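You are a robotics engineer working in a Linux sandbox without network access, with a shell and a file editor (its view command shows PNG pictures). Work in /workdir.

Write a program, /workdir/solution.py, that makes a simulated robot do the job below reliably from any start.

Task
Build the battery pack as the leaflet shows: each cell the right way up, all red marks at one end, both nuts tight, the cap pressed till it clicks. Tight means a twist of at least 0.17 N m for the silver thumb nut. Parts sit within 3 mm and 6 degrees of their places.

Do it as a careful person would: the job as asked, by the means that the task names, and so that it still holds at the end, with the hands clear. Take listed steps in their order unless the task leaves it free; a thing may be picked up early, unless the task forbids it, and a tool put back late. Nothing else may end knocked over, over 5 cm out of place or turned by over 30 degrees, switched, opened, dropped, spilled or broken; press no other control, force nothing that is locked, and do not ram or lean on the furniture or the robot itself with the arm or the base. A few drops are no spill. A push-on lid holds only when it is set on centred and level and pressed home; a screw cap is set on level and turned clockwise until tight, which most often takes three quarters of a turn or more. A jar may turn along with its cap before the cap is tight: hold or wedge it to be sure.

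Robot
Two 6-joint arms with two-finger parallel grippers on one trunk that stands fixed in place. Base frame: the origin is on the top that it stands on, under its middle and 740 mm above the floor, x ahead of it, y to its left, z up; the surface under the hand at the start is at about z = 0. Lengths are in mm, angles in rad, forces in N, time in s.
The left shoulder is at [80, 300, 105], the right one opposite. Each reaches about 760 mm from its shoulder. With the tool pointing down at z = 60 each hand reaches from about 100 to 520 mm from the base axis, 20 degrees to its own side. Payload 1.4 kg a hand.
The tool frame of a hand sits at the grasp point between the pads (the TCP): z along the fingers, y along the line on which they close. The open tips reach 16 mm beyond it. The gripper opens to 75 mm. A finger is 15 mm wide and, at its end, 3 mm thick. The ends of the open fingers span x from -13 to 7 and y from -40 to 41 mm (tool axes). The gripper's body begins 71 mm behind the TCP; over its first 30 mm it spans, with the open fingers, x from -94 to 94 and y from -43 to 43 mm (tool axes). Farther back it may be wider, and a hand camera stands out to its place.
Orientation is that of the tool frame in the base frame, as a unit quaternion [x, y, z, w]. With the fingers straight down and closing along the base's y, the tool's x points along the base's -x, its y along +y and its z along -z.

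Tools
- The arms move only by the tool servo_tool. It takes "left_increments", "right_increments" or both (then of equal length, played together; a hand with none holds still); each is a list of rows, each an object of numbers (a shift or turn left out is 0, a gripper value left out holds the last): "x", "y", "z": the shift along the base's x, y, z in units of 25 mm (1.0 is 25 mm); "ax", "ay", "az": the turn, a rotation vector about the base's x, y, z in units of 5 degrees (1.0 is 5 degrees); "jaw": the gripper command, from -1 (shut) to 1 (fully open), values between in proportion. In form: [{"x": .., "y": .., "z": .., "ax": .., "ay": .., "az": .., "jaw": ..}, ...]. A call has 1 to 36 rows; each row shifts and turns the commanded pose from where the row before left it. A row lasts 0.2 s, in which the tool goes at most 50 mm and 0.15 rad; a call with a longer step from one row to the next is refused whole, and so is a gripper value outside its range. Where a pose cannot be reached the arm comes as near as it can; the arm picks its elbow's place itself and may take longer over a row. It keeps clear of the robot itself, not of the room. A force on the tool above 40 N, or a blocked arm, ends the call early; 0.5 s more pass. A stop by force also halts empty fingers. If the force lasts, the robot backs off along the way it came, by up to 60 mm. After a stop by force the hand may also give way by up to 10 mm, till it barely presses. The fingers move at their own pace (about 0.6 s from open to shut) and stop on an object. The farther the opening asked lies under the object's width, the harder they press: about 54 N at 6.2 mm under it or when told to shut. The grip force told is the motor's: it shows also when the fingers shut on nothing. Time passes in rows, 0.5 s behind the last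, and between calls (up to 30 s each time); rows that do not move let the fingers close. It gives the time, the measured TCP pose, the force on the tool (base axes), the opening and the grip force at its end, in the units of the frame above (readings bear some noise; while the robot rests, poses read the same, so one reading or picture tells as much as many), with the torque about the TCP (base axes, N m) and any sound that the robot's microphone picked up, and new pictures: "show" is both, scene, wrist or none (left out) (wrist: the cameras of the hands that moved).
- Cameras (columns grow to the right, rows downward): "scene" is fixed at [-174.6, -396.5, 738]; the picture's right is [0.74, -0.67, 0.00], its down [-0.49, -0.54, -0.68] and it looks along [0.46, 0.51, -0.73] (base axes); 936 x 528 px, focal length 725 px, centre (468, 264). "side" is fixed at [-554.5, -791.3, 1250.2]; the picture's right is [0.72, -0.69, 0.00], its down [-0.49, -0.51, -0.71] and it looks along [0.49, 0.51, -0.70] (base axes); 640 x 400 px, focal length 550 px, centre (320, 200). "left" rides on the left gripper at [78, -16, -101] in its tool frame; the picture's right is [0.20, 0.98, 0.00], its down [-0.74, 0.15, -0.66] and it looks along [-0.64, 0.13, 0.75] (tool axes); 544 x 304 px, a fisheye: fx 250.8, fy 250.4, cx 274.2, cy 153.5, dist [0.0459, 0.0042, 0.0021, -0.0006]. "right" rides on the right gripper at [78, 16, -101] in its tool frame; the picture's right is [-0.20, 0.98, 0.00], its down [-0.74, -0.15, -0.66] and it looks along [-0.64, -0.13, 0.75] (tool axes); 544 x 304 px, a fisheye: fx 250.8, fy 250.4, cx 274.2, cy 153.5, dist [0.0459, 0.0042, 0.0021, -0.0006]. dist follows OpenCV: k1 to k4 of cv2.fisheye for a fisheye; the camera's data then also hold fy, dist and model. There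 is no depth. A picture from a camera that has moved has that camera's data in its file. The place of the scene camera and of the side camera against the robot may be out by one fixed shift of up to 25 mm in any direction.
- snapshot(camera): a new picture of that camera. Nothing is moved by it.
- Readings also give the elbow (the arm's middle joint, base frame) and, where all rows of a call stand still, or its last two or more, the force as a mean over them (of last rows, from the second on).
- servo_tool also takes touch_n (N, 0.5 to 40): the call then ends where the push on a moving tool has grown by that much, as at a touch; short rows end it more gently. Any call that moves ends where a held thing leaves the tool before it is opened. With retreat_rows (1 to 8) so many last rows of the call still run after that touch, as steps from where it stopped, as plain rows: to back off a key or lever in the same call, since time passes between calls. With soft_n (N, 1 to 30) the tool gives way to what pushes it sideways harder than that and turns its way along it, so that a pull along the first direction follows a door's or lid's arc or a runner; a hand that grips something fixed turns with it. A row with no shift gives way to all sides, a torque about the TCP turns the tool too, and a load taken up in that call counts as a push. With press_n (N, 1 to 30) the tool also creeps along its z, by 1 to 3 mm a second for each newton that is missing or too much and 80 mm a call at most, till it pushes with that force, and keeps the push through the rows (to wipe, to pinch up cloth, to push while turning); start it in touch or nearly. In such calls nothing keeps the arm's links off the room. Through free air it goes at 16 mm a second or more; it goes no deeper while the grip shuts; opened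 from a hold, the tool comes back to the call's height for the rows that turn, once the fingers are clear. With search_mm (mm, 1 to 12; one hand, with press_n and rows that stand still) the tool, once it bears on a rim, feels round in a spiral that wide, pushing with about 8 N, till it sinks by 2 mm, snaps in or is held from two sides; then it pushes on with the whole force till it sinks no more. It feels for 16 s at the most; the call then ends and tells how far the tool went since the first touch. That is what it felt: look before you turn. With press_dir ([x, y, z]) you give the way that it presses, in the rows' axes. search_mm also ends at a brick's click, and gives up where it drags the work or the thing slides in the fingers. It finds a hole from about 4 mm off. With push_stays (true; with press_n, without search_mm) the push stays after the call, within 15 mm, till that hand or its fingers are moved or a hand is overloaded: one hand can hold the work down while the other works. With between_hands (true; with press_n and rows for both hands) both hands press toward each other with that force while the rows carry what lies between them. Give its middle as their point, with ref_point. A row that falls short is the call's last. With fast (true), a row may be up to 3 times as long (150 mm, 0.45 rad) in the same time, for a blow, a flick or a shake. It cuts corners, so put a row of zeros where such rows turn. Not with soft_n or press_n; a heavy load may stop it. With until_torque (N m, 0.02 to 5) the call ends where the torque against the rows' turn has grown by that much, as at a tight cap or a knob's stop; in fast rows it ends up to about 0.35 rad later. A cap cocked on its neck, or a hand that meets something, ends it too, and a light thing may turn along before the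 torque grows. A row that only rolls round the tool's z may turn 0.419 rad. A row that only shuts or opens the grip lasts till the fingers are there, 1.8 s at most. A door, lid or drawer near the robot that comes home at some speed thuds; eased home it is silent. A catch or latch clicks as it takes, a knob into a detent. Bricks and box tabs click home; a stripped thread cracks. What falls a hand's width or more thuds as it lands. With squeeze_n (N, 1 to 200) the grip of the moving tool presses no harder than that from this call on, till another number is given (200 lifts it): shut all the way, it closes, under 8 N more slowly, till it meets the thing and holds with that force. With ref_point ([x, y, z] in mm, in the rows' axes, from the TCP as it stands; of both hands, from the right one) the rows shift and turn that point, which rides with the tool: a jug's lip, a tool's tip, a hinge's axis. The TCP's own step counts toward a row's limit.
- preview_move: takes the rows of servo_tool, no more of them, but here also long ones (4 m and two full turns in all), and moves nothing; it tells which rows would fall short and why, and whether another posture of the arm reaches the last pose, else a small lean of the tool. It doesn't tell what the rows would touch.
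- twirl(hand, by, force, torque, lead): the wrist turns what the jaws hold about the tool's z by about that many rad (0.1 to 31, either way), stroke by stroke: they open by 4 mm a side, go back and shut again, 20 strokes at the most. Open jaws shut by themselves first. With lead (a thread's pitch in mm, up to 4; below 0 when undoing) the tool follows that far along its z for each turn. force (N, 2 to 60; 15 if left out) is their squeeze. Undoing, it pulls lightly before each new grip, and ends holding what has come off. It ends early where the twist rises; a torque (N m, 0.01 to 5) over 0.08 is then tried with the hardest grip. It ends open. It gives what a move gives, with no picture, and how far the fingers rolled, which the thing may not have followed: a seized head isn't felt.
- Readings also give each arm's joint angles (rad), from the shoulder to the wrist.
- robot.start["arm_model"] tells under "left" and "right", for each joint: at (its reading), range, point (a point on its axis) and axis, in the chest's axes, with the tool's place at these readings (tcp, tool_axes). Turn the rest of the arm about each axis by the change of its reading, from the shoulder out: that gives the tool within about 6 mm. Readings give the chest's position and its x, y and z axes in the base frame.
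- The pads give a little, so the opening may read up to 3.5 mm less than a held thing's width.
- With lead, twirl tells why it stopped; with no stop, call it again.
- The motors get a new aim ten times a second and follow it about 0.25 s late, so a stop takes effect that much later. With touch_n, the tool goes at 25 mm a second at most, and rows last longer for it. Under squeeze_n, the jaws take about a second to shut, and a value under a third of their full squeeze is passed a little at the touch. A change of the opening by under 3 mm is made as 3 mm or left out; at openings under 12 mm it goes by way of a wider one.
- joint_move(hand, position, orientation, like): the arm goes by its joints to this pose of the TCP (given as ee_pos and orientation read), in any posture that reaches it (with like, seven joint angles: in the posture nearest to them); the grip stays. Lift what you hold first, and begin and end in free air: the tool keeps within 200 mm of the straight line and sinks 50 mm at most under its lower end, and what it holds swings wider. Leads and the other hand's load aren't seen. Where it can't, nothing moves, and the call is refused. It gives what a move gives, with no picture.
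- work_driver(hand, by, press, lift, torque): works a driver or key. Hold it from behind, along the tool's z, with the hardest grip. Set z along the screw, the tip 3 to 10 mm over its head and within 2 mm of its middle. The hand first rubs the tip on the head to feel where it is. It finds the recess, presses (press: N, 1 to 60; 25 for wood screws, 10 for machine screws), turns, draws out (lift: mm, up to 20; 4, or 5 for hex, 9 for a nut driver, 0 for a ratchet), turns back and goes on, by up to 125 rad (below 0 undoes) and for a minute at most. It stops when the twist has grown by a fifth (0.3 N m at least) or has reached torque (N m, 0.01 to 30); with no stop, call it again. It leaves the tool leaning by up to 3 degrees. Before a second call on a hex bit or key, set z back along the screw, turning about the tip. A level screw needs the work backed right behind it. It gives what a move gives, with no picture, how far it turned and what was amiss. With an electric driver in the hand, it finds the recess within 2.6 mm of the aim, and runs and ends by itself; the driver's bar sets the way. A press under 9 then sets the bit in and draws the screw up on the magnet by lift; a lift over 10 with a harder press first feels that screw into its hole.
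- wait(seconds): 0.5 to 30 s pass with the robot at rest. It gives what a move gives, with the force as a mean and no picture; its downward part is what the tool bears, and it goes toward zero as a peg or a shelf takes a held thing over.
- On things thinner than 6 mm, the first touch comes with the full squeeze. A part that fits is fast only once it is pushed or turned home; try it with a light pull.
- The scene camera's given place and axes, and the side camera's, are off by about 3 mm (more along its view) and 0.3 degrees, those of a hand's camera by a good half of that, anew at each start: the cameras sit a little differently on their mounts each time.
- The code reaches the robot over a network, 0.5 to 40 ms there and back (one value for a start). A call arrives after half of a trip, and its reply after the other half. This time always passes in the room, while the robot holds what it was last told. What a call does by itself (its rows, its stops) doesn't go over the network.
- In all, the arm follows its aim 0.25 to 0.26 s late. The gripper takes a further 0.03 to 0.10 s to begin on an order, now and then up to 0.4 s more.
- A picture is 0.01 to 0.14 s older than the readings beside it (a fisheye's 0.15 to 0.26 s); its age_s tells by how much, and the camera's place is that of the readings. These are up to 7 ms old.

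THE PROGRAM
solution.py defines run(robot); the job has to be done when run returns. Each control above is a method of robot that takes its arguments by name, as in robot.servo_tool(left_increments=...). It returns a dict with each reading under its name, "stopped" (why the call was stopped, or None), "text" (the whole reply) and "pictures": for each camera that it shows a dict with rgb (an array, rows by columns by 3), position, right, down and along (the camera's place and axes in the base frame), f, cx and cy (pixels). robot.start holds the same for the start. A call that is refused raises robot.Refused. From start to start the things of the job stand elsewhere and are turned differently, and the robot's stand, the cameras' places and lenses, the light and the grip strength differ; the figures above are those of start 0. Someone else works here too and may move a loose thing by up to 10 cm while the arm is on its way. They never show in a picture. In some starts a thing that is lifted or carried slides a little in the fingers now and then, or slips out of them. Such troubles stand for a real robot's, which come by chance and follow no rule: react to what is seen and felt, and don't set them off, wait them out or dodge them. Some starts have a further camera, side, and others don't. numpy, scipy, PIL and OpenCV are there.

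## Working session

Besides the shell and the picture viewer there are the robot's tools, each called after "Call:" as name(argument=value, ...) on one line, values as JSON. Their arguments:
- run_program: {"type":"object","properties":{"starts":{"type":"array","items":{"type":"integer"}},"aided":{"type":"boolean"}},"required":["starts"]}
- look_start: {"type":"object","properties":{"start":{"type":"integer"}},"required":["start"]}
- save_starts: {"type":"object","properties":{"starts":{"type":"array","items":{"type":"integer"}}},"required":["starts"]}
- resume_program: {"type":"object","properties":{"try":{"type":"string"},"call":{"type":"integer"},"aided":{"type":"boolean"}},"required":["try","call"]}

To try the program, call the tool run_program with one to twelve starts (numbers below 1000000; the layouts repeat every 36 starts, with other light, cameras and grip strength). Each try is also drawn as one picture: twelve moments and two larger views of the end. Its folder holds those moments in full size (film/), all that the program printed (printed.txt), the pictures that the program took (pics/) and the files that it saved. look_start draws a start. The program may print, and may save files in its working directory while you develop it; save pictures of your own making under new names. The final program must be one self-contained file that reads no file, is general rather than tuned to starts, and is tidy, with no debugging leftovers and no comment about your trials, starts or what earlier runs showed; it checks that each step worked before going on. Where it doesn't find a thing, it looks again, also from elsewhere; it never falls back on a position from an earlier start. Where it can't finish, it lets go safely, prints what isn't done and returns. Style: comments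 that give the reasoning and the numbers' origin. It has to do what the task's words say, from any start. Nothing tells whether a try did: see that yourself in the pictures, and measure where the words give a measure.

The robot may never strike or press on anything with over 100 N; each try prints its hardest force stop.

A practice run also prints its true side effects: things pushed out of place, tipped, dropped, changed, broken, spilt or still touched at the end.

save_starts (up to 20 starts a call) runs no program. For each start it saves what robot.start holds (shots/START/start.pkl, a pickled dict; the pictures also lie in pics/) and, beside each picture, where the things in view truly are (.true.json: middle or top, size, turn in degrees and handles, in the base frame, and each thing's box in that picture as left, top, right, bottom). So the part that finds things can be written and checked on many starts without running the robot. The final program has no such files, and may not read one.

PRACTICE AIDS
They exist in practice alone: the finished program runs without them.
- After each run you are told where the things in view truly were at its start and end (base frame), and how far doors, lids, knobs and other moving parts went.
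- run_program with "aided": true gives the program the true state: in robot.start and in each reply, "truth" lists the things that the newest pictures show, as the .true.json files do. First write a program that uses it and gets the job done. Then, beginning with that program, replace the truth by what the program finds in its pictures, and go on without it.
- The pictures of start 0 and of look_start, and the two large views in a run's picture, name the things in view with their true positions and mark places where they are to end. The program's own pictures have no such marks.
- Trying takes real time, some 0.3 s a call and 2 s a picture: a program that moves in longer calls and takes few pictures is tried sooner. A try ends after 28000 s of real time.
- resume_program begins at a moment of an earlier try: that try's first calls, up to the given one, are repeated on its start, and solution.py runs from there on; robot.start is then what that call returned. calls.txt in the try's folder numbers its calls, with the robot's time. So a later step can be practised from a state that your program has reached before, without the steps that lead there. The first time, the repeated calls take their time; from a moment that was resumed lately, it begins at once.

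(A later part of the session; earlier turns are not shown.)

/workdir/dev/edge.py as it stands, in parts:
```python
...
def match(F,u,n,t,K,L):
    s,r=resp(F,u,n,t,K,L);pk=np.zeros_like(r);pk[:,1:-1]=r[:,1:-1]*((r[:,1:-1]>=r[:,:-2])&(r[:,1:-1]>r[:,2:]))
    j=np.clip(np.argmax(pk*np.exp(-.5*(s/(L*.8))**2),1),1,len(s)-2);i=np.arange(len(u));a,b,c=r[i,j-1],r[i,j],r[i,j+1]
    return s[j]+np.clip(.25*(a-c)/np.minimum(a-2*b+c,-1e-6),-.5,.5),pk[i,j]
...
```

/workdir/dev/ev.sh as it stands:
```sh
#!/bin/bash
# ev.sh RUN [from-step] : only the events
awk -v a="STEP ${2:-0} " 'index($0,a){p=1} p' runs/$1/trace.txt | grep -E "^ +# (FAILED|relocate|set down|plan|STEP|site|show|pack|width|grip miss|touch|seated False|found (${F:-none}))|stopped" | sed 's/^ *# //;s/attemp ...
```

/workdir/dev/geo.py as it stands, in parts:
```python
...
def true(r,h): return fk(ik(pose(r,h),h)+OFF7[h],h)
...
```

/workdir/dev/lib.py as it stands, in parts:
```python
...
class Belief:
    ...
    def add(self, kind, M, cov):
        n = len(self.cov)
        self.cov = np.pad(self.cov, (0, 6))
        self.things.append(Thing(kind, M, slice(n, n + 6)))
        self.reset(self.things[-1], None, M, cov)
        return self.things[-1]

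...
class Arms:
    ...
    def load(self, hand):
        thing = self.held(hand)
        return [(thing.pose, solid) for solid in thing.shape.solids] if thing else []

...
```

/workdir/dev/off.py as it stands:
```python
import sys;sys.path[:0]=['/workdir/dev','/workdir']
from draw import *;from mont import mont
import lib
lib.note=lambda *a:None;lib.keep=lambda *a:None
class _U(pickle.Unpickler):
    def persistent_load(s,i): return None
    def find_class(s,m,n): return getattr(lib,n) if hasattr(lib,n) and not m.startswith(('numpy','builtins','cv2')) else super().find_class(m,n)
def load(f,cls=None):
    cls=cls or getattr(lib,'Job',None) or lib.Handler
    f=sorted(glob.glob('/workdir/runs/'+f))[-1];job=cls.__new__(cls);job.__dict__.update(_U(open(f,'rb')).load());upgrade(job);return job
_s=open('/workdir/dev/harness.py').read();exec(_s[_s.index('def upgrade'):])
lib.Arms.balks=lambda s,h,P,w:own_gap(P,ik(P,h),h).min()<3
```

View /workdir/runs/047_start35/film.png

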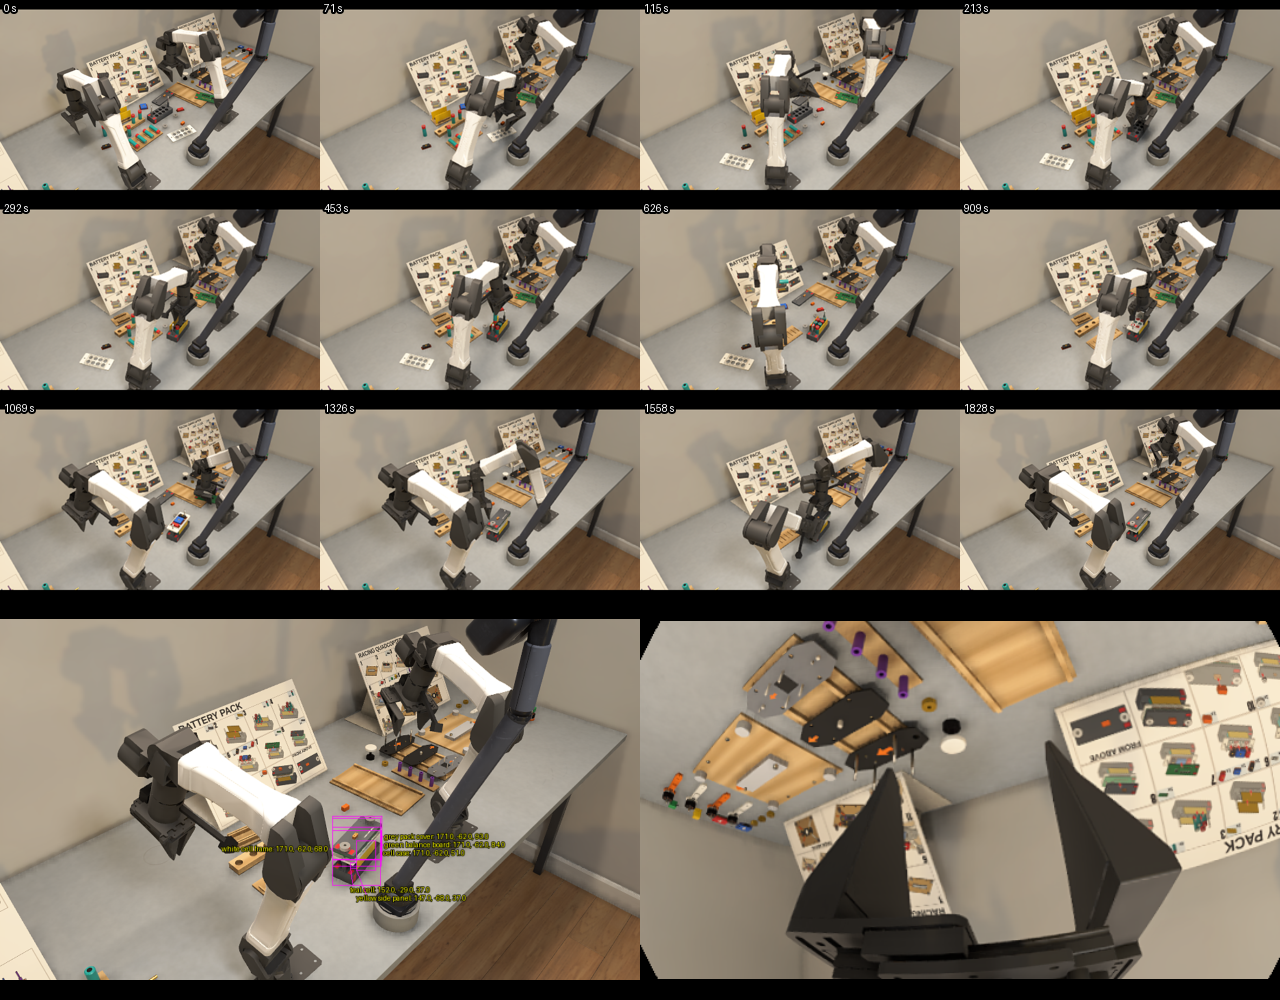

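View /workdir/v/a.png

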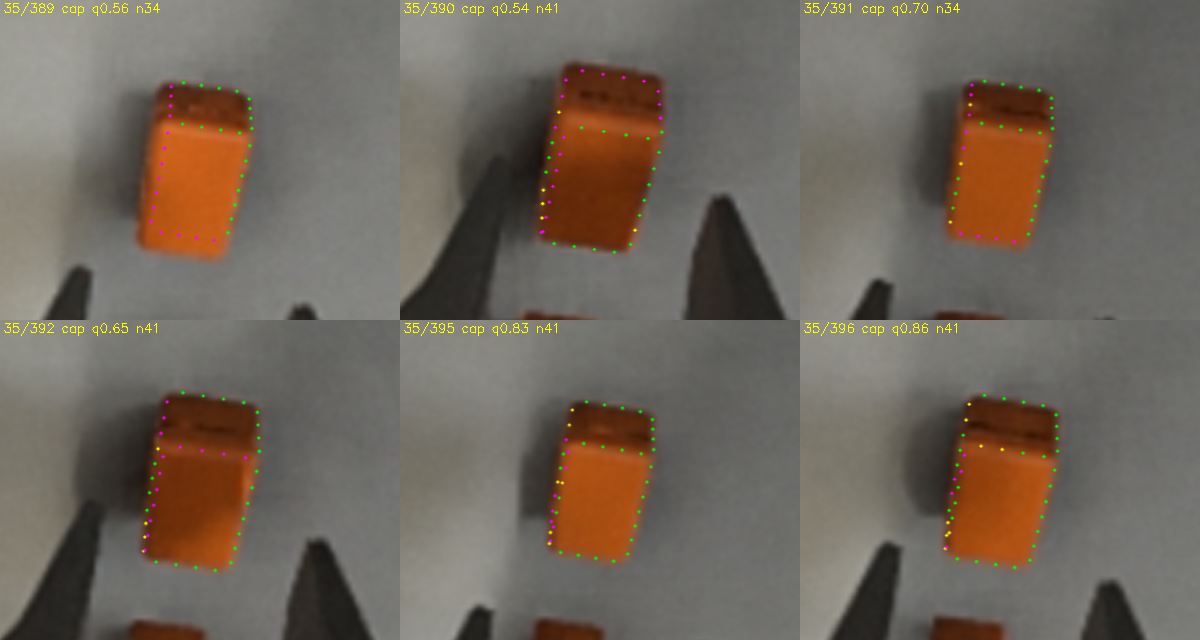

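```bash
cd /workdir && cat src/50_survey.py; F=cap N=60 dev/ev.sh 047_start78 0 | tr ';' '\n' | grep -i "cap\|FAILED"
```

```text
# ------------------------------------------------------------------ survey

# The table as far as the arms reach it, in maps of 2 mm cells; a row is one x.
CELL = 2.0
MAP_X, MAP_Y = np.arange(-40, 680, CELL), np.arange(-720, 800, CELL)
MAP_XY = grid(MAP_X, MAP_Y).reshape(len(MAP_X), len(MAP_Y), 2)
IN_REACH = np.any([np.linalg.norm(MAP_XY - arm_base(hand)[:2], axis=-1) < 620 for hand in HANDS], 0)


def map_window(view, reach=400):
    x, y = view.camera[:2, 3]
    return (slice(*np.searchsorted(MAP_X, (x - reach, x + reach))),
            slice(*np.searchsorted(MAP_Y, (y - reach, y + reach))))


def fill(image, points, value):
    """Paints the ground under some points into a map."""
    cells = (points[:, :2] - MAP_XY[0, 0])[:, ::-1] / CELL
    cv2.fillConvexPoly(image, cv2.convexHull(np.rint(cells).astype(np.int32)), value)


def map_pixels(view, z):
    """The window of the map that a view covers, its pixels at height z, and how well each is seen."""
    window = map_window(view)
    xy = MAP_XY[window]
    points = np.concatenate([xy, np.full(xy.shape[:2] + (1,), z)], -1)
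    uv = view.project(points)
    steep = unit(view.camera[:3, 3] - points)[..., 2]
    return window, uv, (sample(view.free(), uv) > 0.99) * view.inside(uv) * ramp(steep, 0.6, 1) ** 2


def matched_rays(views):
    """Pairs of sight lines to the same speck, found in the pictures laid flat on the table."""
    sift, found = cv2.SIFT_create(500, contrastThreshold=0.03), []
    for view in views:
        window, uv, seen = map_pixels(view, 10)
        flat = sample(cv2.cvtColor(view.rgb, cv2.COLOR_RGB2GRAY), uv)
        mask = cv2.erode((seen > 0).astype(np.uint8), np.ones((9, 9)))
        # Laid flat, all pictures are turned alike, so the specks need no angle.
        keys = [cv2.KeyPoint(*k, 0, 1, o) for *k, o in sorted({(*k.pt, k.size, k.octave)
                                                               for k in sift.detect(flat, mask)})]
        keys, codes = sift.compute(flat, keys)
        if keys:
            at = np.array([k.pt for k in keys])[:, ::-1] * CELL + MAP_XY[window][0, 0]
            found.append((view, at, unit(codes), view.rays(view.project(np.c_[at, np.full(len(at), 10)]))))
    pairs = []
    for (a, at_a, code_a, rays_a), (b, at_b, code_b, rays_b) in itertools.combinations(found, 2):
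        likeness = code_a @ code_b.T * (np.linalg.norm(at_a[:, None] - at_b, axis=2) < 70)
        best, ranked = likeness.argmax(1), np.sort(likeness, 1)
        good = (ranked[:, -1] > 0.88) & (likeness.argmax(0)[best] == np.arange(len(best)))
        good &= 1 - ranked[:, -1] < 0.6 * (1 - ranked[:, -2])
        pairs += [(views.index(a), views.index(b), rays_a[i], rays_b[best[i]]) for i in np.nonzero(good)[0]]
    return [np.array(column) for column in zip(*pairs)]


def calibrate(views, belief):
    """Finds the arms' errors, and each view's own, that make matched sight lines meet."""
    ia, ib, rays_a, rays_b = matched_rays(views)

    def misses(a, b, slack):
        ea, eb = a[ia, :3, 3], b[ib, :3, 3]
        ra, rb = np.einsum("nij,nj->ni", a[ia, :3, :3], rays_a), np.einsum("nij,nj->ni", b[ib, :3, :3], rays_b)
        # Most specks are some 8 mm high. Another height only shifts the two along one line.
        gap = (ea + ra * (8 - ea[:, 2:]) / ra[:, 2:] - eb - rb * (8 - eb[:, 2:]) / rb[:, 2:])[:, :2]
        drift = ra[:, :2] / ra[:, 2:] - rb[:, :2] / rb[:, 2:]
        along = unit(drift)
        return np.r_[(gap[:, 0] * along[:, 1] - gap[:, 1] * along[:, 0]) / slack,
                     (gap * along).sum(1) / (slack + 10 * np.linalg.norm(drift, axis=1))]

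    n, start = len(belief.arms), belief.arms.copy()
    prior = np.diag(np.r_[np.zeros(n), np.tile(1 / WOBBLE ** 2, len(views))])
    prior[:n, :n] = np.linalg.inv(belief.cov[:n, :n])
    x = np.zeros(len(prior))
    for slack in (16, 12, 9, 6, 4, 3, 2, 1.5, 1.5, 1.5, 1.5, 1.5):
        chain = np.zeros((len(views), 6, len(x)))
        for i, view in enumerate(views):
            own, wobble = slice(n + 6 * i, n + 6 * i + 6), belief.block(view.hand, "wobble")
            belief.arms = start + x[:n]
            belief.arms[wobble] = x[own]
            belief.joints = dict(view.joints)
            belief.aim(view)
            chain[i, :, :n] = belief.camera_jacobian(view.hand)[:, :n]
            chain[i, :, own], chain[i, :, wobble] = chain[i, :, wobble], 0
        cameras = np.array([view.camera for view in views])
        miss, J = misses(cameras, cameras, slack), 0
        for k in range(6):
            moved = cameras @ exp(1e-5 * np.eye(6)[k])
            J = (J + (misses(moved, cameras, slack) - miss)[:, None] / 1e-5 * chain[np.tile(ia, 2), k]
                 + (misses(cameras, moved, slack) - miss)[:, None] / 1e-5 * chain[np.tile(ib, 2), k])
        weight = 1 / (1 + miss ** 2) ** 2
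        information = (J.T * weight) @ J + prior
        x -= np.linalg.solve(information, (J.T * weight) @ miss + prior @ x)
    # One speck is in many pairs, so the result is less sure than their number says.
    belief.cov[:n, :n] = np.linalg.inv(0.1 * information + 0.9 * prior)[:n, :n]
    belief.arms = start + x[:n]


class Mosaics:
    """Colour grades of all survey pictures, laid on level planes and averaged."""

    def __init__(self, views):
        self.views, self.maps = views, {}

    def __call__(self, colour, z):
        if (colour, z) not in self.maps:
            names = list({colour} | {clue[0] for *_, clues in LOOKS for clue in clues if clue[1] == z})
            *totals, weight = np.zeros((len(names) + 1,) + MAP_XY.shape[:2], np.float32)
            for view in self.views:
                window, uv, seen = map_pixels(view, z)
                seen *= 0.15 if view.dazzled() else 1
                weight[window] += seen
                for total, name in zip(totals, names):
                    total[window] += seen * sample(view.colour(name), uv)
            self.maps.update({(name, z): total / (weight + 1e-4) for total, name in zip(totals, names)})
        return self.maps[colour, z]


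def boxes(*spans):
    return lambda x, y: np.any([(x0 <= x) & (x <= x1) & (y0 <= y) & (y <= y1) for x0, x1, y0, y1 in spans], 0)


def discs(r, *centres):
    return lambda x, y: np.any([np.hypot(x - cx, y - cy) <= r for cx, cy in centres or [(0, 0)]], 0)


def without(a, b):
    return lambda x, y: a(x, y) & ~b(x, y)


def border(half_x, half_y, gap=3, width=5):
    a, b = half_x + gap, half_y + gap
    return without(boxes((-a - width, a + width, -b - width, b + width)), boxes((-a, a, -b, b)))


MARKS = boxes((-68, -52, 13, 24), (-68, -52, -24, -13))
BETWEEN_MARKS = boxes((-68, -52, -8, 8), (-46, -36, -26, 26))
SLAB = without(boxes((-68, 68, -27, 27)), MARKS)
HOLES = discs(7, *CELL_HOLES)
WEB = without(SLAB, discs(11, *CELL_HOLES))
PLATE_ENDS = boxes((-6, 6, 7, 16), (-6, 6, -16, -7))
ALONE = ("table", 12, border(10, 22, 6), boxes((-10, 10, -22, 22)), 0.7)
LYING, FLIP = turn(y=np.pi / 2), turn(x=np.pi)

# How a part shows from above: its kind, its pose, the turn after which it looks the same, and clues.
# A clue is a colour, a height, where that colour is, where it is not, and the step that counts in full.
LOOKS = (
    ("case", shift(), 360, (("red", 30, MARKS, BETWEEN_MARKS, 0.6), ("dark", 30, WEB, None, 1),
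                            ("light", 30, WEB, HOLES, 0.25))),
    ("cover", shift(z=6), 360, (("red", 14, MARKS, BETWEEN_MARKS, 0.6), ("dark", 14, SLAB, None, 1),
                                ("brass", 22, boxes((-20, -4, -4, 4)), SLAB, 0.6))),
    ("board", shift(z=6), 360, (("red", 8, MARKS, BETWEEN_MARKS, 0.6), ("green", 8, SLAB, border(70, 29), 0.8))),
    ("frame", shift(z=4), 180, (("light", 8, WEB, HOLES, 0.6), ("pale", 8, WEB, None, 1))),
    ("red plate", shift(), 180, (("red", 8, boxes((-8, 8, -19, 19)), border(10, 22), 0.8),)),
    ("blue plate", shift(), 180, (("blue", 8, boxes((-20, 20, -19, 19)), None, 1),)),
    ("black plate", shift(), 180, (("black", 12, boxes((-7, 7, -16, 16)), border(10, 22), 0.6),
                                   ("brass", 12, discs(4), PLATE_ENDS, 0.3), ALONE)),
    ("black plate", shift(), 180, (("black", 12, PLATE_ENDS, None, 0.6), ("bright", 12, discs(4), PLATE_ENDS, 0.35),
                                   ("copper", 12, border(7, 16, 0, 7), PLATE_ENDS, 0.25), ALONE)),      # in a glare
    ("nut", shift(), 0, (("light", 8, without(discs(10), discs(5)), discs(2.5), 0.6),
                         ("light", 8, without(discs(10), discs(5)), without(discs(17), discs(13)), 0.5))),
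    ("cap", shift(), 180, (("orange", 8, boxes((-10, 10, -6, 6)), border(10, 6), 0.8),)),
    ("cell", shift(z=36), 0, (("red", 62, discs(9), without(discs(22), discs(15)), 0.7),)),
    ("cell", shift(z=14) @ LYING, 360, (("teal", 14, boxes((-32, 19, -8, 8)), border(32, 9), 0.8),
                                        ("red", 14, boxes((21, 32, -8, 8)), None, 0.8))),
    ("panel", shift(z=6), 180, (("yellow", 46, boxes((-44, 44, -2, 2)), border(45, 9), 0.6),)),
)
# The same for parts that have fallen over. A plate on its side leans on its flange, by 15 degrees.
FALLEN = (("panel", shift(0, 25, 1) @ turn(x=np.pi / 2), 180, (("yellow", 2, boxes((-44, 44, -24, 24)), None, 1),)),
          ("board", shift(z=6) @ FLIP, 360, (("green", 8, SLAB, border(70, 29), 0.8),)),
          ("frame", shift(z=10) @ FLIP, 180, LOOKS[3][3]),
          ("cover", shift(z=14) @ FLIP, 360, (("dark", 14, SLAB, border(70, 29), 0.4),)))
for plate, half, body in (("red plate", 10, "red"), ("blue plate", 22, "blue"), ("black plate", 10, "black")):
    flange = (("copper", 12, boxes((-half, half, -22, 22)), border(half, 22), 0.8),)
    flank = ((body, 2 * half - 4, boxes((-1, 7, -16, 16)), border(6, 22), 0.6),
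             ("copper", 2 * half - 2, boxes((-6, -2, -22, 22)), boxes((1, 7, -16, 16)), 0.3))
    FALLEN += ((plate, shift(z=12) @ FLIP, 180, flange), (plate, shift(z=12) @ FLIP @ turn(z=np.pi / 2), 180, flange),
               (plate, shift(-5, 0, half) @ turn(y=105 * DEG), 360, flank))


def lifted(looks, by):
    return [(kind, shift(z=by) @ rest, period, [(colour, z + by, *more) for colour, z, *more in clues if colour != "table"])
            for kind, rest, period, clues in looks]


def candidates(mosaics, period, clues, most, within=IN_REACH):
    """The best places and headings for a look, as (score, pose)."""
    def kernel(region, angle):
        axis = np.arange(-88, 88.1, 1.0)
        x, y = np.meshgrid(axis, axis, indexing="ij")
        c, s = np.cos(angle), np.sin(angle)
        mask = cv2.blur(region(c * x + s * y, c * y - s * x).astype(np.float32), (3, 3))[::2, ::2]
        return mask / mask.sum()

    best, best_angle = np.zeros((2,) + MAP_XY.shape[:2], np.float32)
    for angle in np.arange(0, max(period, 1), 9) * DEG:
        score = 1
        for colour, z, inside, outside, full in clues:
            k = kernel(inside, angle) - (kernel(outside, angle) if outside else 0)
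            cut = 44 - np.abs(np.array(np.nonzero(k)) - 44).max()
            k = k[cut:89 - cut, cut:89 - cut]
            score = score * np.clip(cv2.filter2D(mosaics(colour, z), -1, k) / full, 0.03, 1.2)
        best_angle[score > best] = angle
        best = np.maximum(best, score)
    best, out = best ** (1 / len(clues)) * within, []
    for _ in range(most):
        at = np.unravel_index(best.argmax(), best.shape)
        if best[at] < 0.25:
            break
        out.append((float(best[at]), shift(*MAP_XY[at]) @ turn(z=best_angle[at])))
        cv2.circle(best, (int(at[1]), int(at[0])), 9, 0, -1)
    return out


def best_views(views, M, most):
    def merit(view):
        uv = view.project(carry(M, grid((-25, 0, 25), (-25, 0, 25), (10,))))
        return (np.mean(view.inside(uv) * sample(view.free(), uv)) ** 2 * (0.5 if view.dazzled() else 1)
                / np.linalg.norm(view.camera[:3, 3] - M[:3, 3]))
    return sorted(views, key=merit, reverse=True)[:most]


WOOD_TOP = 14       # the trays, racks and stands are about this high
COUNTS = {**dict.fromkeys(SHAPES, 1), "cell": 8, "panel": 2, "nut": 2}


def middle(kind, M):
    return carry(M, SHAPES[kind].solids[0].centre if kind != "cell" else np.zeros(3))


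def detect(mosaics, wanted, fixed, doubt, looks, within, askew):
    """Kinds and poses of up to so many loose parts of each kind. `fixed` are bodies known to be there, and
    `doubt` tells how good a fit has to be for a kind at a pose."""
    fits, found, bodies = [], [], list(fixed)
    for kind, rest, period, clues in looks:
        for score, M in candidates(mosaics, period, clues, wanted[kind] + 5, within) if wanted.get(kind) else ():
            slab = SHAPES[kind].solids[0].radius > 60       # these may lie aslant on other things
            prior = spread(3, 3, 4, 12, 12, 9) if askew else spread(3, 3, 5, 7, 5, 5) if slab else spread(2, 2, 3, 4, 4, 5)
            fit = Fit(best_views(mosaics.views, M, 4), SHAPES[kind], M @ rest, prior, fixed, 1.2)
            fits.append((fit.quality * np.sqrt(min(score, 1)) - 0.12 * askew, kind, fit.pose))
    for merit, kind, M in sorted(fits, key=lambda f: -f[0]):
        centre = middle(kind, M)
        taken = any(solid.distance(carry(inv(B), centre)) < 1.5 for B, solid in bodies)
        if merit > doubt(kind, M) and not taken and sum(k == kind for k, *_ in found) < wanted[kind]:
            found.append((kind, M, merit))
            bodies += [(M, solid) for solid in SHAPES[kind].solids]
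    return found


def terrain(views, bodies):
    """A height for each cell of the map that all else than the parts is taken to stay under."""
    table, wood, weight = np.zeros((3,) + MAP_XY.shape[:2], np.float32)
    under = np.zeros(MAP_XY.shape[:2], np.uint8)
    outlines = [carry(M, solid.corners) for M, solid in bodies]
    for corners in outlines:
        fill(under, corners, 1)
    for view in views:
        parts = np.zeros(view.rgb.shape[:2], np.uint8)
        for corners in outlines:
            uv = view.project((corners[:, None] + corners).reshape(-1, 3) / 2)
            if view.inside(uv, -20).any():
                cv2.fillConvexPoly(parts, cv2.convexHull(np.rint(uv).astype(np.int32)), 1)
        window, uv, seen = map_pixels(view, 4)
        seen = seen * (sample(cv2.dilate(parts, np.ones((7, 7))), uv) == 0) * (0.15 if view.dazzled() else 1)
        table[window] += seen * sample(view.colour("table"), uv)
        wood[window] += seen * sample(view.colour("wood"), uv)
        weight[window] += seen
    under = cv2.dilate(under, np.ones((7, 7))) > 0
    table, wood = table / (weight + 1e-3), wood / (weight + 1e-3)
    unknown = ((table + wood < 0.5) & ~under).astype(np.uint8)
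    unknown = cv2.morphologyEx(unknown, cv2.MORPH_OPEN, np.ones((3, 3)))
    # Pale paper passes for table, so a leaflet, far off and wide, is taken to fill all behind its front.
    far = cv2.morphologyEx(unknown * (MAP_XY[..., 0] > 470), cv2.MORPH_CLOSE, np.ones((5, 21)))
    front = cv2.morphologyEx(np.maximum.accumulate(far, 0), cv2.MORPH_OPEN, np.ones((1, 100)))
    unknown |= front
    # Things stand no taller than they look wide from several sides; the leaflet slopes at some 65 degrees.
    inward = cv2.distanceTransform(unknown, cv2.DIST_L2, 5) * CELL
    wooden = cv2.morphologyEx(((wood > 0.4) & ~under).astype(np.uint8), cv2.MORPH_OPEN, np.ones((2, 2)))
    return np.maximum(np.minimum(unknown * (8 + 2.4 * inward), 300), wooden * WOOD_TOP)
```

```bash
cd /workdir && grep -E "found cap|FAILED|width .* of (13|21.4)|plan cap" runs/047_start78/trace.txt; cat lay.py | head -30; ./py - <<'E'
import json,glob,numpy as np
for s in range(36):
    T={}
    for f in glob.glob(f'shots/{s}/pics/*.true.json')+glob.glob(f'shots/{s}/*.true.json'):
        d=json.load(open(f))
        d=d if isinstance(d,list) else d.get('things',d)
        for t in d:
            T[(t['name'],tuple(np.round(t.get('middle',t.get('top')))))]=t
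    if s==0: print(list(T))
    break
E
```

```text
   # found cap [ 213. -112.   -1.] 112 1 0.78
   # found cap [-14. 752.   3.] 89 1 0.84
   # plan cap left 2.44 pitch 12 [-0. -2. 21.]
   # width 0.0 of 21.4
   # FAILED the fingers missed the cap
   # plan cap left 3.42 pitch 12 [-0. -2. 21.]
   # width 0.0 of 21.4
   # FAILED the fingers missed the cap
   # plan cap left 2.76 pitch 24 [-0. -5. 22.]
   # width 0.0 of 21.4
   # FAILED the fingers missed the cap
   # plan cap left 2.56 pitch 24 [-0. -5. 22.]
   # width 0.0 of 21.4
   # FAILED the fingers missed the cap
   # plan cap left 2.26 pitch 16 [-6.  0. 21.]
   # width 0.0 of 13
   # FAILED the fingers missed the cap
   # plan cap left 1.75 pitch 12 [-0. -2. 21.]
   # width 0.0 of 21.4
   # FAILED the fingers missed the cap
import json,glob,pickle,numpy as np
for s in range(36):
    T={}
    for f in glob.glob(f'shots/{s}/pics/*.true.json'):
        for t in json.load(open(f))['things']:
            T[(t['name'],tuple(t['centre']))]=t
    d=pickle.load(open(f'shots/{s}/start.pkl','rb'))
    o=[]
    for (n,c),t in sorted(T.items()):
        if n in('teal cell','yellow side panel'): continue
        o.append('%s %d,%d,%d y%d t%d'%(n.split()[0][:3],*c,t['yaw'],t['tilt']))
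    print(s,len(T),'S' if 'side' in d['pictures'] else '-',np.round(d['pictures']['scene']['position']).astype(int),'|'.join(o))
print(set(n for n,c in T))AttributeError: 'NoneType' object has no attribute 'rint'

The above exception was the direct cause of the following exception:

Traceback (most recent call last):
  File "<stdin>", line 8, in <module>
TypeError: loop of ufunc does not support argument 0 of type NoneType which has no callable rint method
```

```bash
cd /workdir && ./py - <<'E'
import json,glob,numpy as np,collections
R=collections.defaultdict(list)
for s in range(36):
    T={}
    for f in glob.glob(f'shots/{s}/pics/*.true.json'):
        for t in json.load(open(f))['things']:
            T[(t['name'],tuple(t['centre']))]=t
    P=np.array([c for n,c in T])
    cen=np.median(P[:,:2],0)
    d=np.linalg.norm(P[:,:2]-cen,axis=1)
    far=list(T)[d.argmax()]
    print(s,len(T),cen.round(),int(d.max()),far, P.min(0).round(),P.max(0).round())
E
grep -h "found" runs/04[2-7]_*/trace.txt | awk '{print}' | sed 's/[][]/ /g' | ./py -c "
import sys,re,collections,numpy as np
D=collections.defaultdict(list)
for l in sys.stdin:
    m=re.match(r'\s*# found ([a-z ]+?)\s+(-?[\d.]+)\s+(-?[\d.]+)\s+(-?[\d.]+)\s+(-?\d+) (\d+) ([\d.]+)',l)
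    if m: D[m[1]].append([float(x) for x in m.groups()[1:]])
for k,v in D.items():
    v=np.array(v);print(k,len(v),v.min(0),v.max(0))
    far=v[(np.abs(v[:,1])>450)|(v[:,0]>520)|(v[:,0]<60)]
    print(far)
"
```

```text
0 16 [308. 128.] 330 ('white cell frame', (177.0, -175.0, 5.0)) [ 156. -175.    5.] [484. 347.  51.]
1 16 [340. 165.] 393 ('white cell frame', (221.0, -210.0, 16.0)) [ 124. -221.    6.] [480. 343.  51.]
2 16 [348. 106.] 360 ('white cell frame', (449.0, -239.0, 18.0)) [ 120. -239.    6.] [504. 289.  51.]
3 16 [330.  64.] 366 ('white cell frame', (207.0, -282.0, 17.0)) [ 103. -282.    3.] [469. 217.  51.]
4 16 [314. 170.] 427 ('green balance board', (303.0, -258.0, 17.0)) [ 182. -258.    6.] [490. 274.  51.]
5 16 [351. 116.] 382 ('green balance board', (379.0, -266.0, 17.0)) [  85. -266.    5.] [487. 278.  51.]
6 16 [342.  64.] 438 ('green balance board', (190.0, -348.0, 12.0)) [ 145. -348.    6.] [453. 221.  51.]
7 16 [294. 166.] 378 ('green balance board', (389.0, -200.0, 17.0)) [  48. -200.    5.] [455. 335.  51.]
8 16 [258. 468.] 455 ('white cell frame', (102.0, 39.0, 8.0)) [102.  39.   6.] [478. 654.  51.]
9 16 [338.  74.] 485 ('red contact plate', (410.0, -406.0, 6.0)) [ 149. -406.    6.] [574. 237.  51.]
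10 16 [337. 151.] 420 ('green balance board', (349.0, -269.0, 17.0)) [ 164. -269.    6.] [490. 291.  51.]
11 16 [320. 242.] 376 ('white cell frame', (144.0, -90.0, 8.0)) [ 144. -115.    6.] [507. 414.  51.]
12 16 [309.  20.] 431 ('green balance board', (406.0, -400.0, 6.0)) [ 149. -400.    6.] [467. 219.  51.]
13 16 [332. 241.] 386 ('green balance board', (367.0, -144.0, 18.0)) [ 136. -144.    6.] [493. 374.  51.]
14 16 [298. 126.] 333 ('green balance board', (284.0, -207.0, 18.0)) [ 120. -207.    5.] [476. 318.  51.]
15 16 [280. 130.] 441 ('green balance board', (280.0, -311.0, 18.0)) [  93. -311.    6.] [439. 319.  51.]
16 16 [334. 230.] 416 ('white cell frame', (188.0, -159.0, 15.0)) [ 133. -159.    6.] [486. 450.  51.]
17 16 [338.  59.] 438 ('white cell frame', (218.0, -363.0, 20.0)) [ 199. -363.    6.] [520. 204.  51.]
18 16 [316. 154.] 385 ('green balance board', (220.0, -220.0, 15.0)) [ 160. -220.    5.] [472. 339.  51.]
19 16 [350. 162.] 396 ('white cell frame', (198.0, -204.0, 19.0)) [ 118. -204.    3.] [475. 310.  51.]
20 16 [268. 164.] 437 ('white cell frame', (332.0, -269.0, 15.0)) [ 127. -269.    6.] [478. 322.  51.]
21 16 [348.  96.] 418 ('white cell frame', (302.0, -319.0, 18.0)) [ 128. -319.    3.] [475. 209.  51.]
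22 16 [353. 122.] 471 ('green balance board', (353.0, -349.0, 6.0)) [ 136. -349.    5.] [499. 286.  51.]
23 16 [312. 260.] 425 ('white cell frame', (182.0, -146.0, 10.0)) [ 143. -146.    3.] [468. 372.  51.]
24 16 [309. 210.] 388 ('white cell frame', (193.0, -160.0, 9.0)) [ 149. -160.    6.] [488. 338.  51.]
25 16 [310. 272.] 425 ('white cell frame', (162.0, -128.0, 13.0)) [ 153. -128.    6.] [487. 487.  51.]
26 16 [295. 108.] 329 ('green balance board', (379.0, -211.0, 18.0)) [ 131. -211.    6.] [479. 347.  51.]
27 16 [343. 172.] 380 ('white cell frame', (292.0, -206.0, 20.0)) [ 130. -206.    3.] [458. 296.  51.]
28 16 [356. 216.] 391 ('white cell frame', (171.0, -129.0, 13.0)) [  83. -129.    3.] [498. 417.  51.]
29 16 [333. 166.] 380 ('white cell frame', (99.0, -133.0, 17.0)) [  88. -133.    6.] [472. 313.  51.]
30 16 [364. 150.] 368 ('green balance board', (255.0, -203.0, 14.0)) [ 183. -203.    6.] [497. 326.  51.]
31 16 [348. 260.] 380 ('green balance board', (358.0, -121.0, 18.0)) [ 148. -121.    5.] [483. 459.  51.]
32 16 [312.  44.] 431 ('green balance board', (260.0, -384.0, 13.0)) [ 136. -384.    6.] [556. 171.  51.]
33 16 [352.  64.] 438 ('white cell frame', (347.0, -375.0, 18.0)) [ 187. -375.    6.] [518. 242.  51.]
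34 16 [286. 126.] 331 ('green balance board', (268.0, -205.0, 18.0)) [ 113. -205.    6.] [476. 357.  51.]
35 16 [320.  62.] 455 ('green balance board', (231.0, -385.0, 14.0)) [ 148. -385.    5.] [465. 251.  51.]
frame 66 [  45.   -373.      1.     -1.      1.      0.82] [456. 340.  13. 169.  12.   1.]
[[  45.   -119.      4.      7.      1.      0.98]]
nut 271 [ 7.0e+00 -2.2e+02 -9.0e+00 -1.0e+00  0.0e+00  2.1e-01] [461.   785.     5.     1.     5.     0.96]
[[ 2.18e+02  4.62e+02  2.00e+00  0.00e+00  1.00e+00  7.10e-01]
 [ 2.19e+02  4.62e+02  2.00e+00  0.00e+00  2.00e+00  7.40e-01]
 [ 2.19e+02  4.62e+02  2.00e+00  0.00e+00  1.00e+00  7.80e-01]
 [ 2.20e+02  4.62e+02  2.00e+00  0.00e+00  1.00e+00  7.60e-01]
 [ 2.19e+02  4.62e+02  2.00e+00  0.00e+00  2.00e+00  7.30e-01]
 [ 5.20e+01  7.52e+02 -1.00e+00  0.00e+00  4.00e+00  2.60e-01]
 [ 2.20e+02  7.38e+02  5.00e+00  0.00e+00  2.00e+00  2.50e-01]
 [ 7.00e+00  7.85e+02 -3.00e+00  0.00e+00  3.00e+00  2.10e-01]
 [ 8.00e+00  7.56e+02  1.00e+00  0.00e+00  5.00e+00  2.10e-01]]
cover 144 [ 117.   -359.     -6.   -180.      0.      0.49] [473.   498.    13.   148.    24.     0.94]
[[438.   463.    -2.   120.     2.     0.88]
 [438.   462.    -1.   120.     1.     0.86]
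 [418.   498.    -2.   120.     2.     0.9 ]
 [418.   498.    -2.   120.     1.     0.9 ]]
case 36 [ 100.   -148.    -12.   -170.      1.      0.78] [413.   296.     5.   161.     2.     0.93]
[]
panel 95 [176.    53.    -5.    61.     1.     0.56] [492.   503.     7.   111.    88.     0.95]
[[176.   503.     3.    61.    88.     0.56]
 [476.   497.    -2.    91.     6.     0.9 ]
 [437.   495.    -1.    91.     5.     0.83]
 [476.   498.     4.    91.     6.     0.88]
 [437.   496.     4.    92.     5.     0.8 ]]
cell 474 [ 127.   -129.      9.   -180.      0.      0.52] [514.   653.    40.   180.    95.     0.91]
[[ 3.85e+02  4.61e+02  2.70e+01  0.00e+00  2.00e+00  7.60e-01]
 [ 3.86e+02  4.62e+02  2.90e+01  0.00e+00  1.00e+00  7.50e-01]
 [ 3.86e+02  4.62e+02  3.10e+01  0.00e+00  1.00e+00  7.50e-01]
 [ 2.42e+02  4.93e+02  3.10e+01  0.00e+00  1.00e+00  7.90e-01]
 [ 3.55e+02  4.54e+02  2.90e+01  0.00e+00  1.00e+00  7.00e-01]
 [ 2.39e+02  5.44e+02  1.40e+01 -7.50e+01  9.00e+01  8.10e-01]
 [ 2.13e+02  6.50e+02  3.10e+01  0.00e+00  2.00e+00  7.60e-01]
 [ 2.41e+02  4.99e+02  1.30e+01  8.70e+01  9.00e+01  6.60e-01]
 [ 2.44e+02  4.53e+02  1.30e+01 -1.56e+02  9.10e+01  6.50e-01]
 [ 3.71e+02  4.78e+02  3.30e+01  0.00e+00  1.00e+00  5.90e-01]
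 [ 3.66e+02  5.22e+02  3.30e+01  0.00e+00  1.00e+00  5.60e-01]
 [ 2.38e+02  5.46e+02  1.70e+01 -1.80e+02  8.90e+01  8.10e-01]
 [ 2.12e+02  6.53e+02  3.50e+01  0.00e+00  0.00e+00  7.50e-01]
 [ 2.44e+02  4.54e+02  1.70e+01 -1.72e+02  9.10e+01  6.90e-01]
 [ 2.41e+02  5.02e+02  1.60e+01  2.00e+00  8.90e+01  6.00e-01]
 [ 3.71e+02  4.79e+02  3.80e+01  0.00e+00  0.00e+00  6.00e-01]
 [ 3.66e+02  5.24e+02  3.80e+01  0.00e+00  0.00e+00  5.40e-01]]
cap 154 [ -42.  -600.    -8.    -2.     0.     0.6] [442.   754.     4.   179.     5.     0.91]
[[-4.20e+01  7.54e+02  4.00e+00  8.90e+01  2.00e+00  8.40e-01]
 [-1.40e+01  7.52e+02  3.00e+00  8.90e+01  1.00e+00  8.40e-01]
 [ 2.09e+02 -5.97e+02 -7.00e+00  8.90e+01  3.00e+00  6.10e-01]
 [ 3.29e+02 -6.00e+02 -1.00e+00  8.50e+01  5.00e+00  6.00e-01]]
red plate 64 [ 112.   -407.    -11.     -2.      0.      0.49] [489.  252.    3.  179.    3.    0.8]
[]
black plate 129 [  44.   -119.    -13.      4.      0.      0.44] [573.   620.     7.   177.     3.     0.83]
[[ 5.45e+02  1.70e+02 -1.30e+01  8.60e+01  2.00e+00  6.00e-01]
 [ 4.50e+01  1.45e+02  3.00e+00  1.01e+02  1.00e+00  4.60e-01]
 [ 4.40e+01  1.46e+02  5.00e+00  1.01e+02  1.00e+00  5.10e-01]
 [ 4.50e+01  1.46e+02  6.00e+00  1.00e+02  1.00e+00  5.30e-01]
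 [ 4.50e+01  1.46e+02  6.00e+00  1.01e+02  1.00e+00  4.80e-01]
 [ 4.50e+01  1.46e+02  6.00e+00  1.00e+02  1.00e+00  4.90e-01]
 [ 4.50e+01  1.46e+02  7.00e+00  1.01e+02  1.00e+00  4.40e-01]
 [ 4.50e+01  1.46e+02  6.00e+00  1.01e+02  1.00e+00  4.60e-01]
 [ 4.50e+01  1.46e+02  6.00e+00  1.00e+02  1.00e+00  5.00e-01]
 [ 4.50e+01  1.45e+02  6.00e+00  1.00e+02  2.00e+00  4.60e-01]
 [ 4.50e+01  1.46e+02  6.00e+00  1.00e+02  0.00e+00  4.80e-01]
 [ 4.50e+01  1.46e+02  6.00e+00  1.01e+02  1.00e+00  5.10e-01]
 [ 4.50e+01  1.46e+02  6.00e+00  1.01e+02  1.00e+00  4.90e-01]
 [ 4.78e+02  6.18e+02 -8.00e+00  6.70e+01  2.00e+00  6.20e-01]
 [ 4.79e+02  6.20e+02 -3.00e+00  6.60e+01  1.00e+00  6.30e-01]
 [ 5.73e+02  1.48e+02 -1.00e+01  5.10e+01  1.00e+00  5.90e-01]]
board 138 [ 127.   -401.     -8.   -179.      0.      0.46] [460.   501.    15.   180.    19.     0.87]
[[219.   501.     2.   -30.     1.     0.78]]
blue plate 69 [ 4.6e+01 -1.4e+02 -1.2e+01  1.0e+00  0.0e+00  5.0e-02] [494.  636.    8.  177.  177.    0.7]
[[8.20e+01 6.36e+02 5.00e+00 4.40e+01 2.00e+00 5.00e-02]
 [4.60e+01 6.34e+02 2.00e+00 4.40e+01 2.00e+00 5.00e-02]]
```

```bash
cd /workdir && ./py - <<'E'
import re,glob,numpy as np
LARGE=('case','cell','panel','frame','board','cover')
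out=[]
for f in sorted(glob.glob('runs/04[2-7]_*/trace.txt')):
    S=[];cur=[]
    for l in open(f):
        m=re.match(r'\s*# found ([a-z ]+?)\s+(-?[\d.]+)\s+(-?[\d.]+)\s+(-?[\d.]+)\s+(-?\d+) (\d+) ([\d.]+)',re.sub(r'[\]\[]',' ',l))
        if m: cur.append((m[1],np.array([float(m[2]),float(m[3])]),float(m[7])))
        elif cur: S.append(cur);cur=[]
    if not S or not any(k=='case' for k,_,_ in S[0]): continue
    H=np.array([p for k,p,_ in S[0] if k in LARGE])
    seen=set()
    for i,s in enumerate(S):
        for k,p,q in s:
            d=np.linalg.norm(H-p,axis=1).min()
            key=(k,tuple((p//30)))
            if d>130 and key not in seen: print(f.split('/')[1],i,k,p,q,int(d));seen.add(key)
E
```

```text
042_start13 0 red plate [167. -77.] 0.69 195
042_start14 0 red plate [112.  43.] 0.68 132
042_start14 0 blue plate [437. -16.] 0.46 135
042_start15 0 red plate [ 279. -114.] 0.6 140
042_start15 1 red plate [ 459. -339.] 0.54 156
042_start16 0 red plate [422.  56.] 0.64 130
042_start16 3 red plate [454. 107.] 0.66 148
042_start20 0 red plate [ 132. -196.] 0.65 218
042_start22 17 blue plate [ 82. 636.] 0.05 443
042_start22 18 blue plate [ 46. 634.] 0.05 456
042_start23 13 nut [ 52. 752.] 0.26 438
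042_start23 15 nut [220. 738.] 0.25 383
042_start23 18 nut [  7. 785.] 0.21 486
042_start23 19 nut [  8. 756.] 0.21 460
043_start24 0 red plate [142.  66.] 0.6 148
043_start24 2 cover [117.  79.] 0.9 146
043_start24 3 board [458. 397.] 0.75 130
043_start25 6 cover [418. 498.] 0.9 176
043_start27 0 black plate [131. 182.] 0.64 143
043_start28 0 black plate [321. 428.] 0.56 130
043_start28 0 blue plate [76. 37.] 0.5 186
043_start29 0 blue plate [86. 53.] 0.5 170
043_start34 0 black plate [116.  71.] 0.63 144
043_start34 0 blue plate [105.   1.] 0.51 130
043_start34 1 cap [ 442. -143.] 0.87 135
043_start34 1 nut [ 461. -220.] 0.84 206
047_start35 1 frame [280. 340.] 0.98 166
047_start35 2 frame [206. 308.] 0.97 153
047_start35 2 cap [-42. 754.] 0.84 659
047_start72 0 blue plate [455.  32.] 0.49 138
047_start72 5 panel [176. 503.] 0.56 170
047_start73 0 cap [135. -47.] 0.76 177
047_start73 0 black plate [468.   1.] 0.56 133
047_start73 0 blue plate [112.   9.] 0.51 158
047_start74 0 cap [260. -54.] 0.9 136
047_start76 0 red plate [469. -85.] 0.63 131
047_start77 0 cap [247. -85.] 0.86 130
047_start77 0 nut [189. -85.] 0.78 165
047_start77 0 black plate [ 87. -19.] 0.66 180
047_start77 1 nut [84. 26.] 0.84 160
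047_start78 2 cap [-14. 752.] 0.84 633
047_start79 0 red plate [113.  98.] 0.69 157
047_start79 0 black plate [ 45. 145.] 0.46 195
047_start80 0 cap [ 209. -597.] 0.61 647
047_start80 1 cap [ 329. -600.] 0.6 681
047_start81 0 red plate [ 408. -407.] 0.59 210
```

```bash
cd /workdir && cat dev/resurvey.py; grep -E "found|FAILED|STEP|relocate" runs/047_start79/trace.txt | cut -c1-100 | head -70; ls runs/047_start79/keep
```

```text
"""offline survey replay: views(run, job, k-th survey)"""
import sys;sys.path[:0]=['/workdir/dev','/workdir']
from off import *
import re
def survey_views(run,j,k):
    tr=[l for l in open(f'/workdir/runs/{run}/trace.txt') if l[:1].isdigit()]
    shown=[l for l in tr if "'show'" in l];nums=sorted({int(f.split('/')[-1].split('_')[0]) for f in glob.glob(f'/workdir/runs/{run}/pics/*.png')})
    nums=nums[len(nums)-len(shown):];idx=[n for n,l in zip(nums,shown) if 'look_round' in l][10*k:10*k+10];views=[]
    for n in idx:
        P={h:json.load(open(f'/workdir/runs/{run}/pics/{n:03d}_{h}.json')) for h in HANDS};q={}
        for h,p in P.items():
            u,_,vt=np.linalg.svd(np.array([p[x] for x in('right','down','along')]).T);q[h]=ik(pose(u@vt,p['position'])@inv(j.belief.mounts[h]),h)
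        for h,p in P.items():
            v=View.__new__(View);v.hand=h;v.rgb=cv2.imread(f'/workdir/runs/{run}/pics/{n:03d}_{h}.png')[...,::-1].copy();v.focal=np.array([p['f'],p['fy']]);v.centre=np.array([p['cx'],p['cy']]);v.dist=np.array(p['dist']);v.size=np.array(v.rgb.shape[1::-1]);v.joints=q;v.widths=dict.fromkeys(HANDS,0);v.camera=v.robot=v.white=v.unhidden=None;j.belief.aim(v);views.append(v)
    calibrate(views,copy.deepcopy(j.belief));return views
def replay(run,keep,k,missing=()):
    j=load(f'{run}/keep/*_s{keep}.pkl');views=survey_views(run,j,k);j.look_round=lambda:views
    for m in missing: j.missing[m]=1
    lib.note=print;t=time.time();j.survey();print('cpu',round(time.time()-t));return j,views
if __name__=='__main__':
    j,views=replay(sys.argv[1],int(sys.argv[2]),int(sys.argv[3]),sys.argv[4:])
    ims=[]
    for t in j.loose():
        if t.kind in sys.argv[4:]:
            f=Fit(best_views(views,t.pose,4),t.shape,t.pose,spread(1,1,1,1,1,1));ims+=[showfit(f,i,4,(70,60),t.kind) for i in range(len(f.traces))]
    if ims: mont(ims,'/workdir/v/a.png',4,1)
   # STEP 0 find the parts
   # found frame [105. -98.   3.] 77 3 0.95
   # found case [253.  17.  -3.] -86 1 0.91
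   # found nut [160.  75.  -1.] 0 0 0.88
   # found cover [375.  31.  -1.] 12 2 0.83
   # found nut [177. -37.  -1.] 0 1 0.81
   # found cell [216. 332.  14.] -3 91 0.81
   # found cell [233. 200.  12.] -176 89 0.8
   # found panel [424. 159.  -4.] 75 6 0.77
   # found cell [450. 331.  24.] 0 1 0.76
   # found cell [227. 242.  12.] -172 92 0.72
   # found board [ 381. -202.    6.] -173 13 0.71
   # found cell [326. 194.  33.] 0 1 0.71
   # found cap [145.  29.  -0.] 153 2 0.69
   # found red plate [113.  98.   0.] 179 1 0.69
   # found cell [222. 288.  14.] -167 91 0.68
   # found cell [327. 150.  32.] 0 1 0.66
   # found cell [325. 240.  32.] 0 1 0.6
   # found panel [387. 169.  -2.] 75 4 0.58
   # found black plate [ 45. 145.   3.] 101 1 0.46
   # STEP 1 set the case between the arms
   # STEP 2 put in the panel at x 0, y 25.4 of the case
   # STEP 3 put in the panel at x 0, y -25.4 of the case
   # STEP 4 put in the cell at x -36, y -12 of the case
   # STEP 5 put in the cell at x -36, y 12 of the case
   # STEP 6 put in the cell at x -12, y -12 of the case
   # STEP 7 put in the cell at x -12, y 12 of the case
   # STEP 8 put in the cell at x 12, y -12 of the case
   # STEP 9 put in the cell at x 12, y 12 of the case
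   # STEP 10 put in the cell at x 36, y -12 of the case
   # STEP 11 put in the cell at x 36, y 12 of the case
   # STEP 12 put in the frame at x 0, y 0 of the case
   # STEP 13 put in the red plate at x -36, y 0 of the case
   # STEP 14 put in the blue plate at x 0, y 0 of the case
   # found cover [376.  32.   2.] 12 2 0.85
   # found nut [178. -37.   2.] 0 2 0.8
   # found nut [160.  76.   2.] 0 2 0.75
   # found board [ 381. -202.   10.] -173 14 0.71
   # found cap [145.  30.   2.] 154 1 0.7
   # found black plate [ 44. 146.   5.] 101 1 0.51
   # relocate board left 4.91 [ 5.  0. 16.]
418 t661.2 attempt>fit>bring>fetch>seek><genexpr>>put_aside>relocate>take>close_in>travel n33  l[379
419 t662.0 attempt>fit>bring>fetch>seek><genexpr>>put_aside>relocate>take>close_in>see>look n1 {'sho
420 t663.0 attempt>fit>bring>fetch>seek><genexpr>>put_aside>relocate>take>close_in>glide n2  l[380.8
421 t663.7 attempt>fit>bring>fetch>seek><genexpr>>put_aside>relocate>take>close_in>see>look n1 {'sho
422 t664.9 attempt>fit>bring>fetch>seek><genexpr>>put_aside>relocate>take>close_in>glide n3  l[380.4
423 t665.6 attempt>fit>bring>fetch>seek><genexpr>>put_aside>relocate>take>close_in>settle n1  l[380.
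424 t666.4 attempt>fit>bring>fetch>seek><genexpr>>put_aside>relocate>take>close_in>settle n1  l[380.
425 t667.1 attempt>fit>bring>fetch>seek><genexpr>>put_aside>relocate>take>close_in>settle n1  l[381.
426 t667.8 attempt>fit>bring>fetch>seek><genexpr>>put_aside>relocate>take>close_in>settle n1  l[380.
427 t668.7 attempt>fit>bring>fetch>seek><genexpr>>put_aside>relocate>take>close_in>settle n1  l[380.
428 t670.3 attempt>fit>bring>fetch>seek><genexpr>>put_aside>relocate>take>shut>jaws n2 {'squeeze_n':
429 t671.8 attempt>fit>bring>fetch>seek><genexpr>>put_aside>relocate>take>withdraw>glide n5  l[379.3
430 t672.6 attempt>fit>bring>fetch>seek><genexpr>>put_aside>relocate>take>see>look n1 {'show': 'wris
431 t682.6 attempt>fit>bring>fetch>seek><genexpr>>put_aside>relocate>set_down>travel n36  l[496.0, 2
432 t687.5 attempt>fit>bring>fetch>seek><genexpr>>put_aside>relocate>set_down>travel n22  l[419.8, 3
433 t688.2 attempt>fit>bring>fetch>seek><genexpr>>put_aside>relocate>set_down>see>look n1 {'show': '
434 t689.6 attempt>fit>bring>fetch>seek><genexpr>>put_aside>relocate>set_down>glide n4  l[420.3, 367
435 t691.0 attempt>fit>bring>fetch>seek><genexpr>>put_aside>relocate>set_down>glide n4  l[421.1, 369
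436 t692.1 attempt>fit>bring>fetch>seek><genexpr>>put_aside>relocate>set_down>jaws n2  l[421.0, 368.
437 t693.5 attempt>fit>bring>fetch>seek><genexpr>>put_aside>relocate>set_down>withdraw>glide n4  l[4
438 t694.2 attempt>fit>bring>fetch>seek><genexpr>>put_aside>relocate>set_down>see>look n1 {'show': '
   # found cover [377.  32.   3.] 12 2 0.87
   # found nut [161.  76.   2.] 0 2 0.83
   # found nut [178. -37.   2.] 0 2 0.76
   # found board [420. 363.  -3.] 90 2 0.74
   # found cap [145.  30.   3.] 153 1 0.71
   # found black plate [ 45. 146.   6.] 100 1 0.53
   # found cover [377.  32.   3.] 12 1 0.83
   # found nut [161.  76.   3.] 0 0 0.8
0023_s1.pkl
0023_s2.pkl
0045_s3.pkl
0066_s4.pkl
0089_s5.pkl
0115_s6.pkl
0160_s7.pkl
0202_s8.pkl
0230_s9.pkl
0256_s10.pkl
0295_s11.pkl
0336_s12.pkl
0362_s13.pkl
0393_s14.pkl
```

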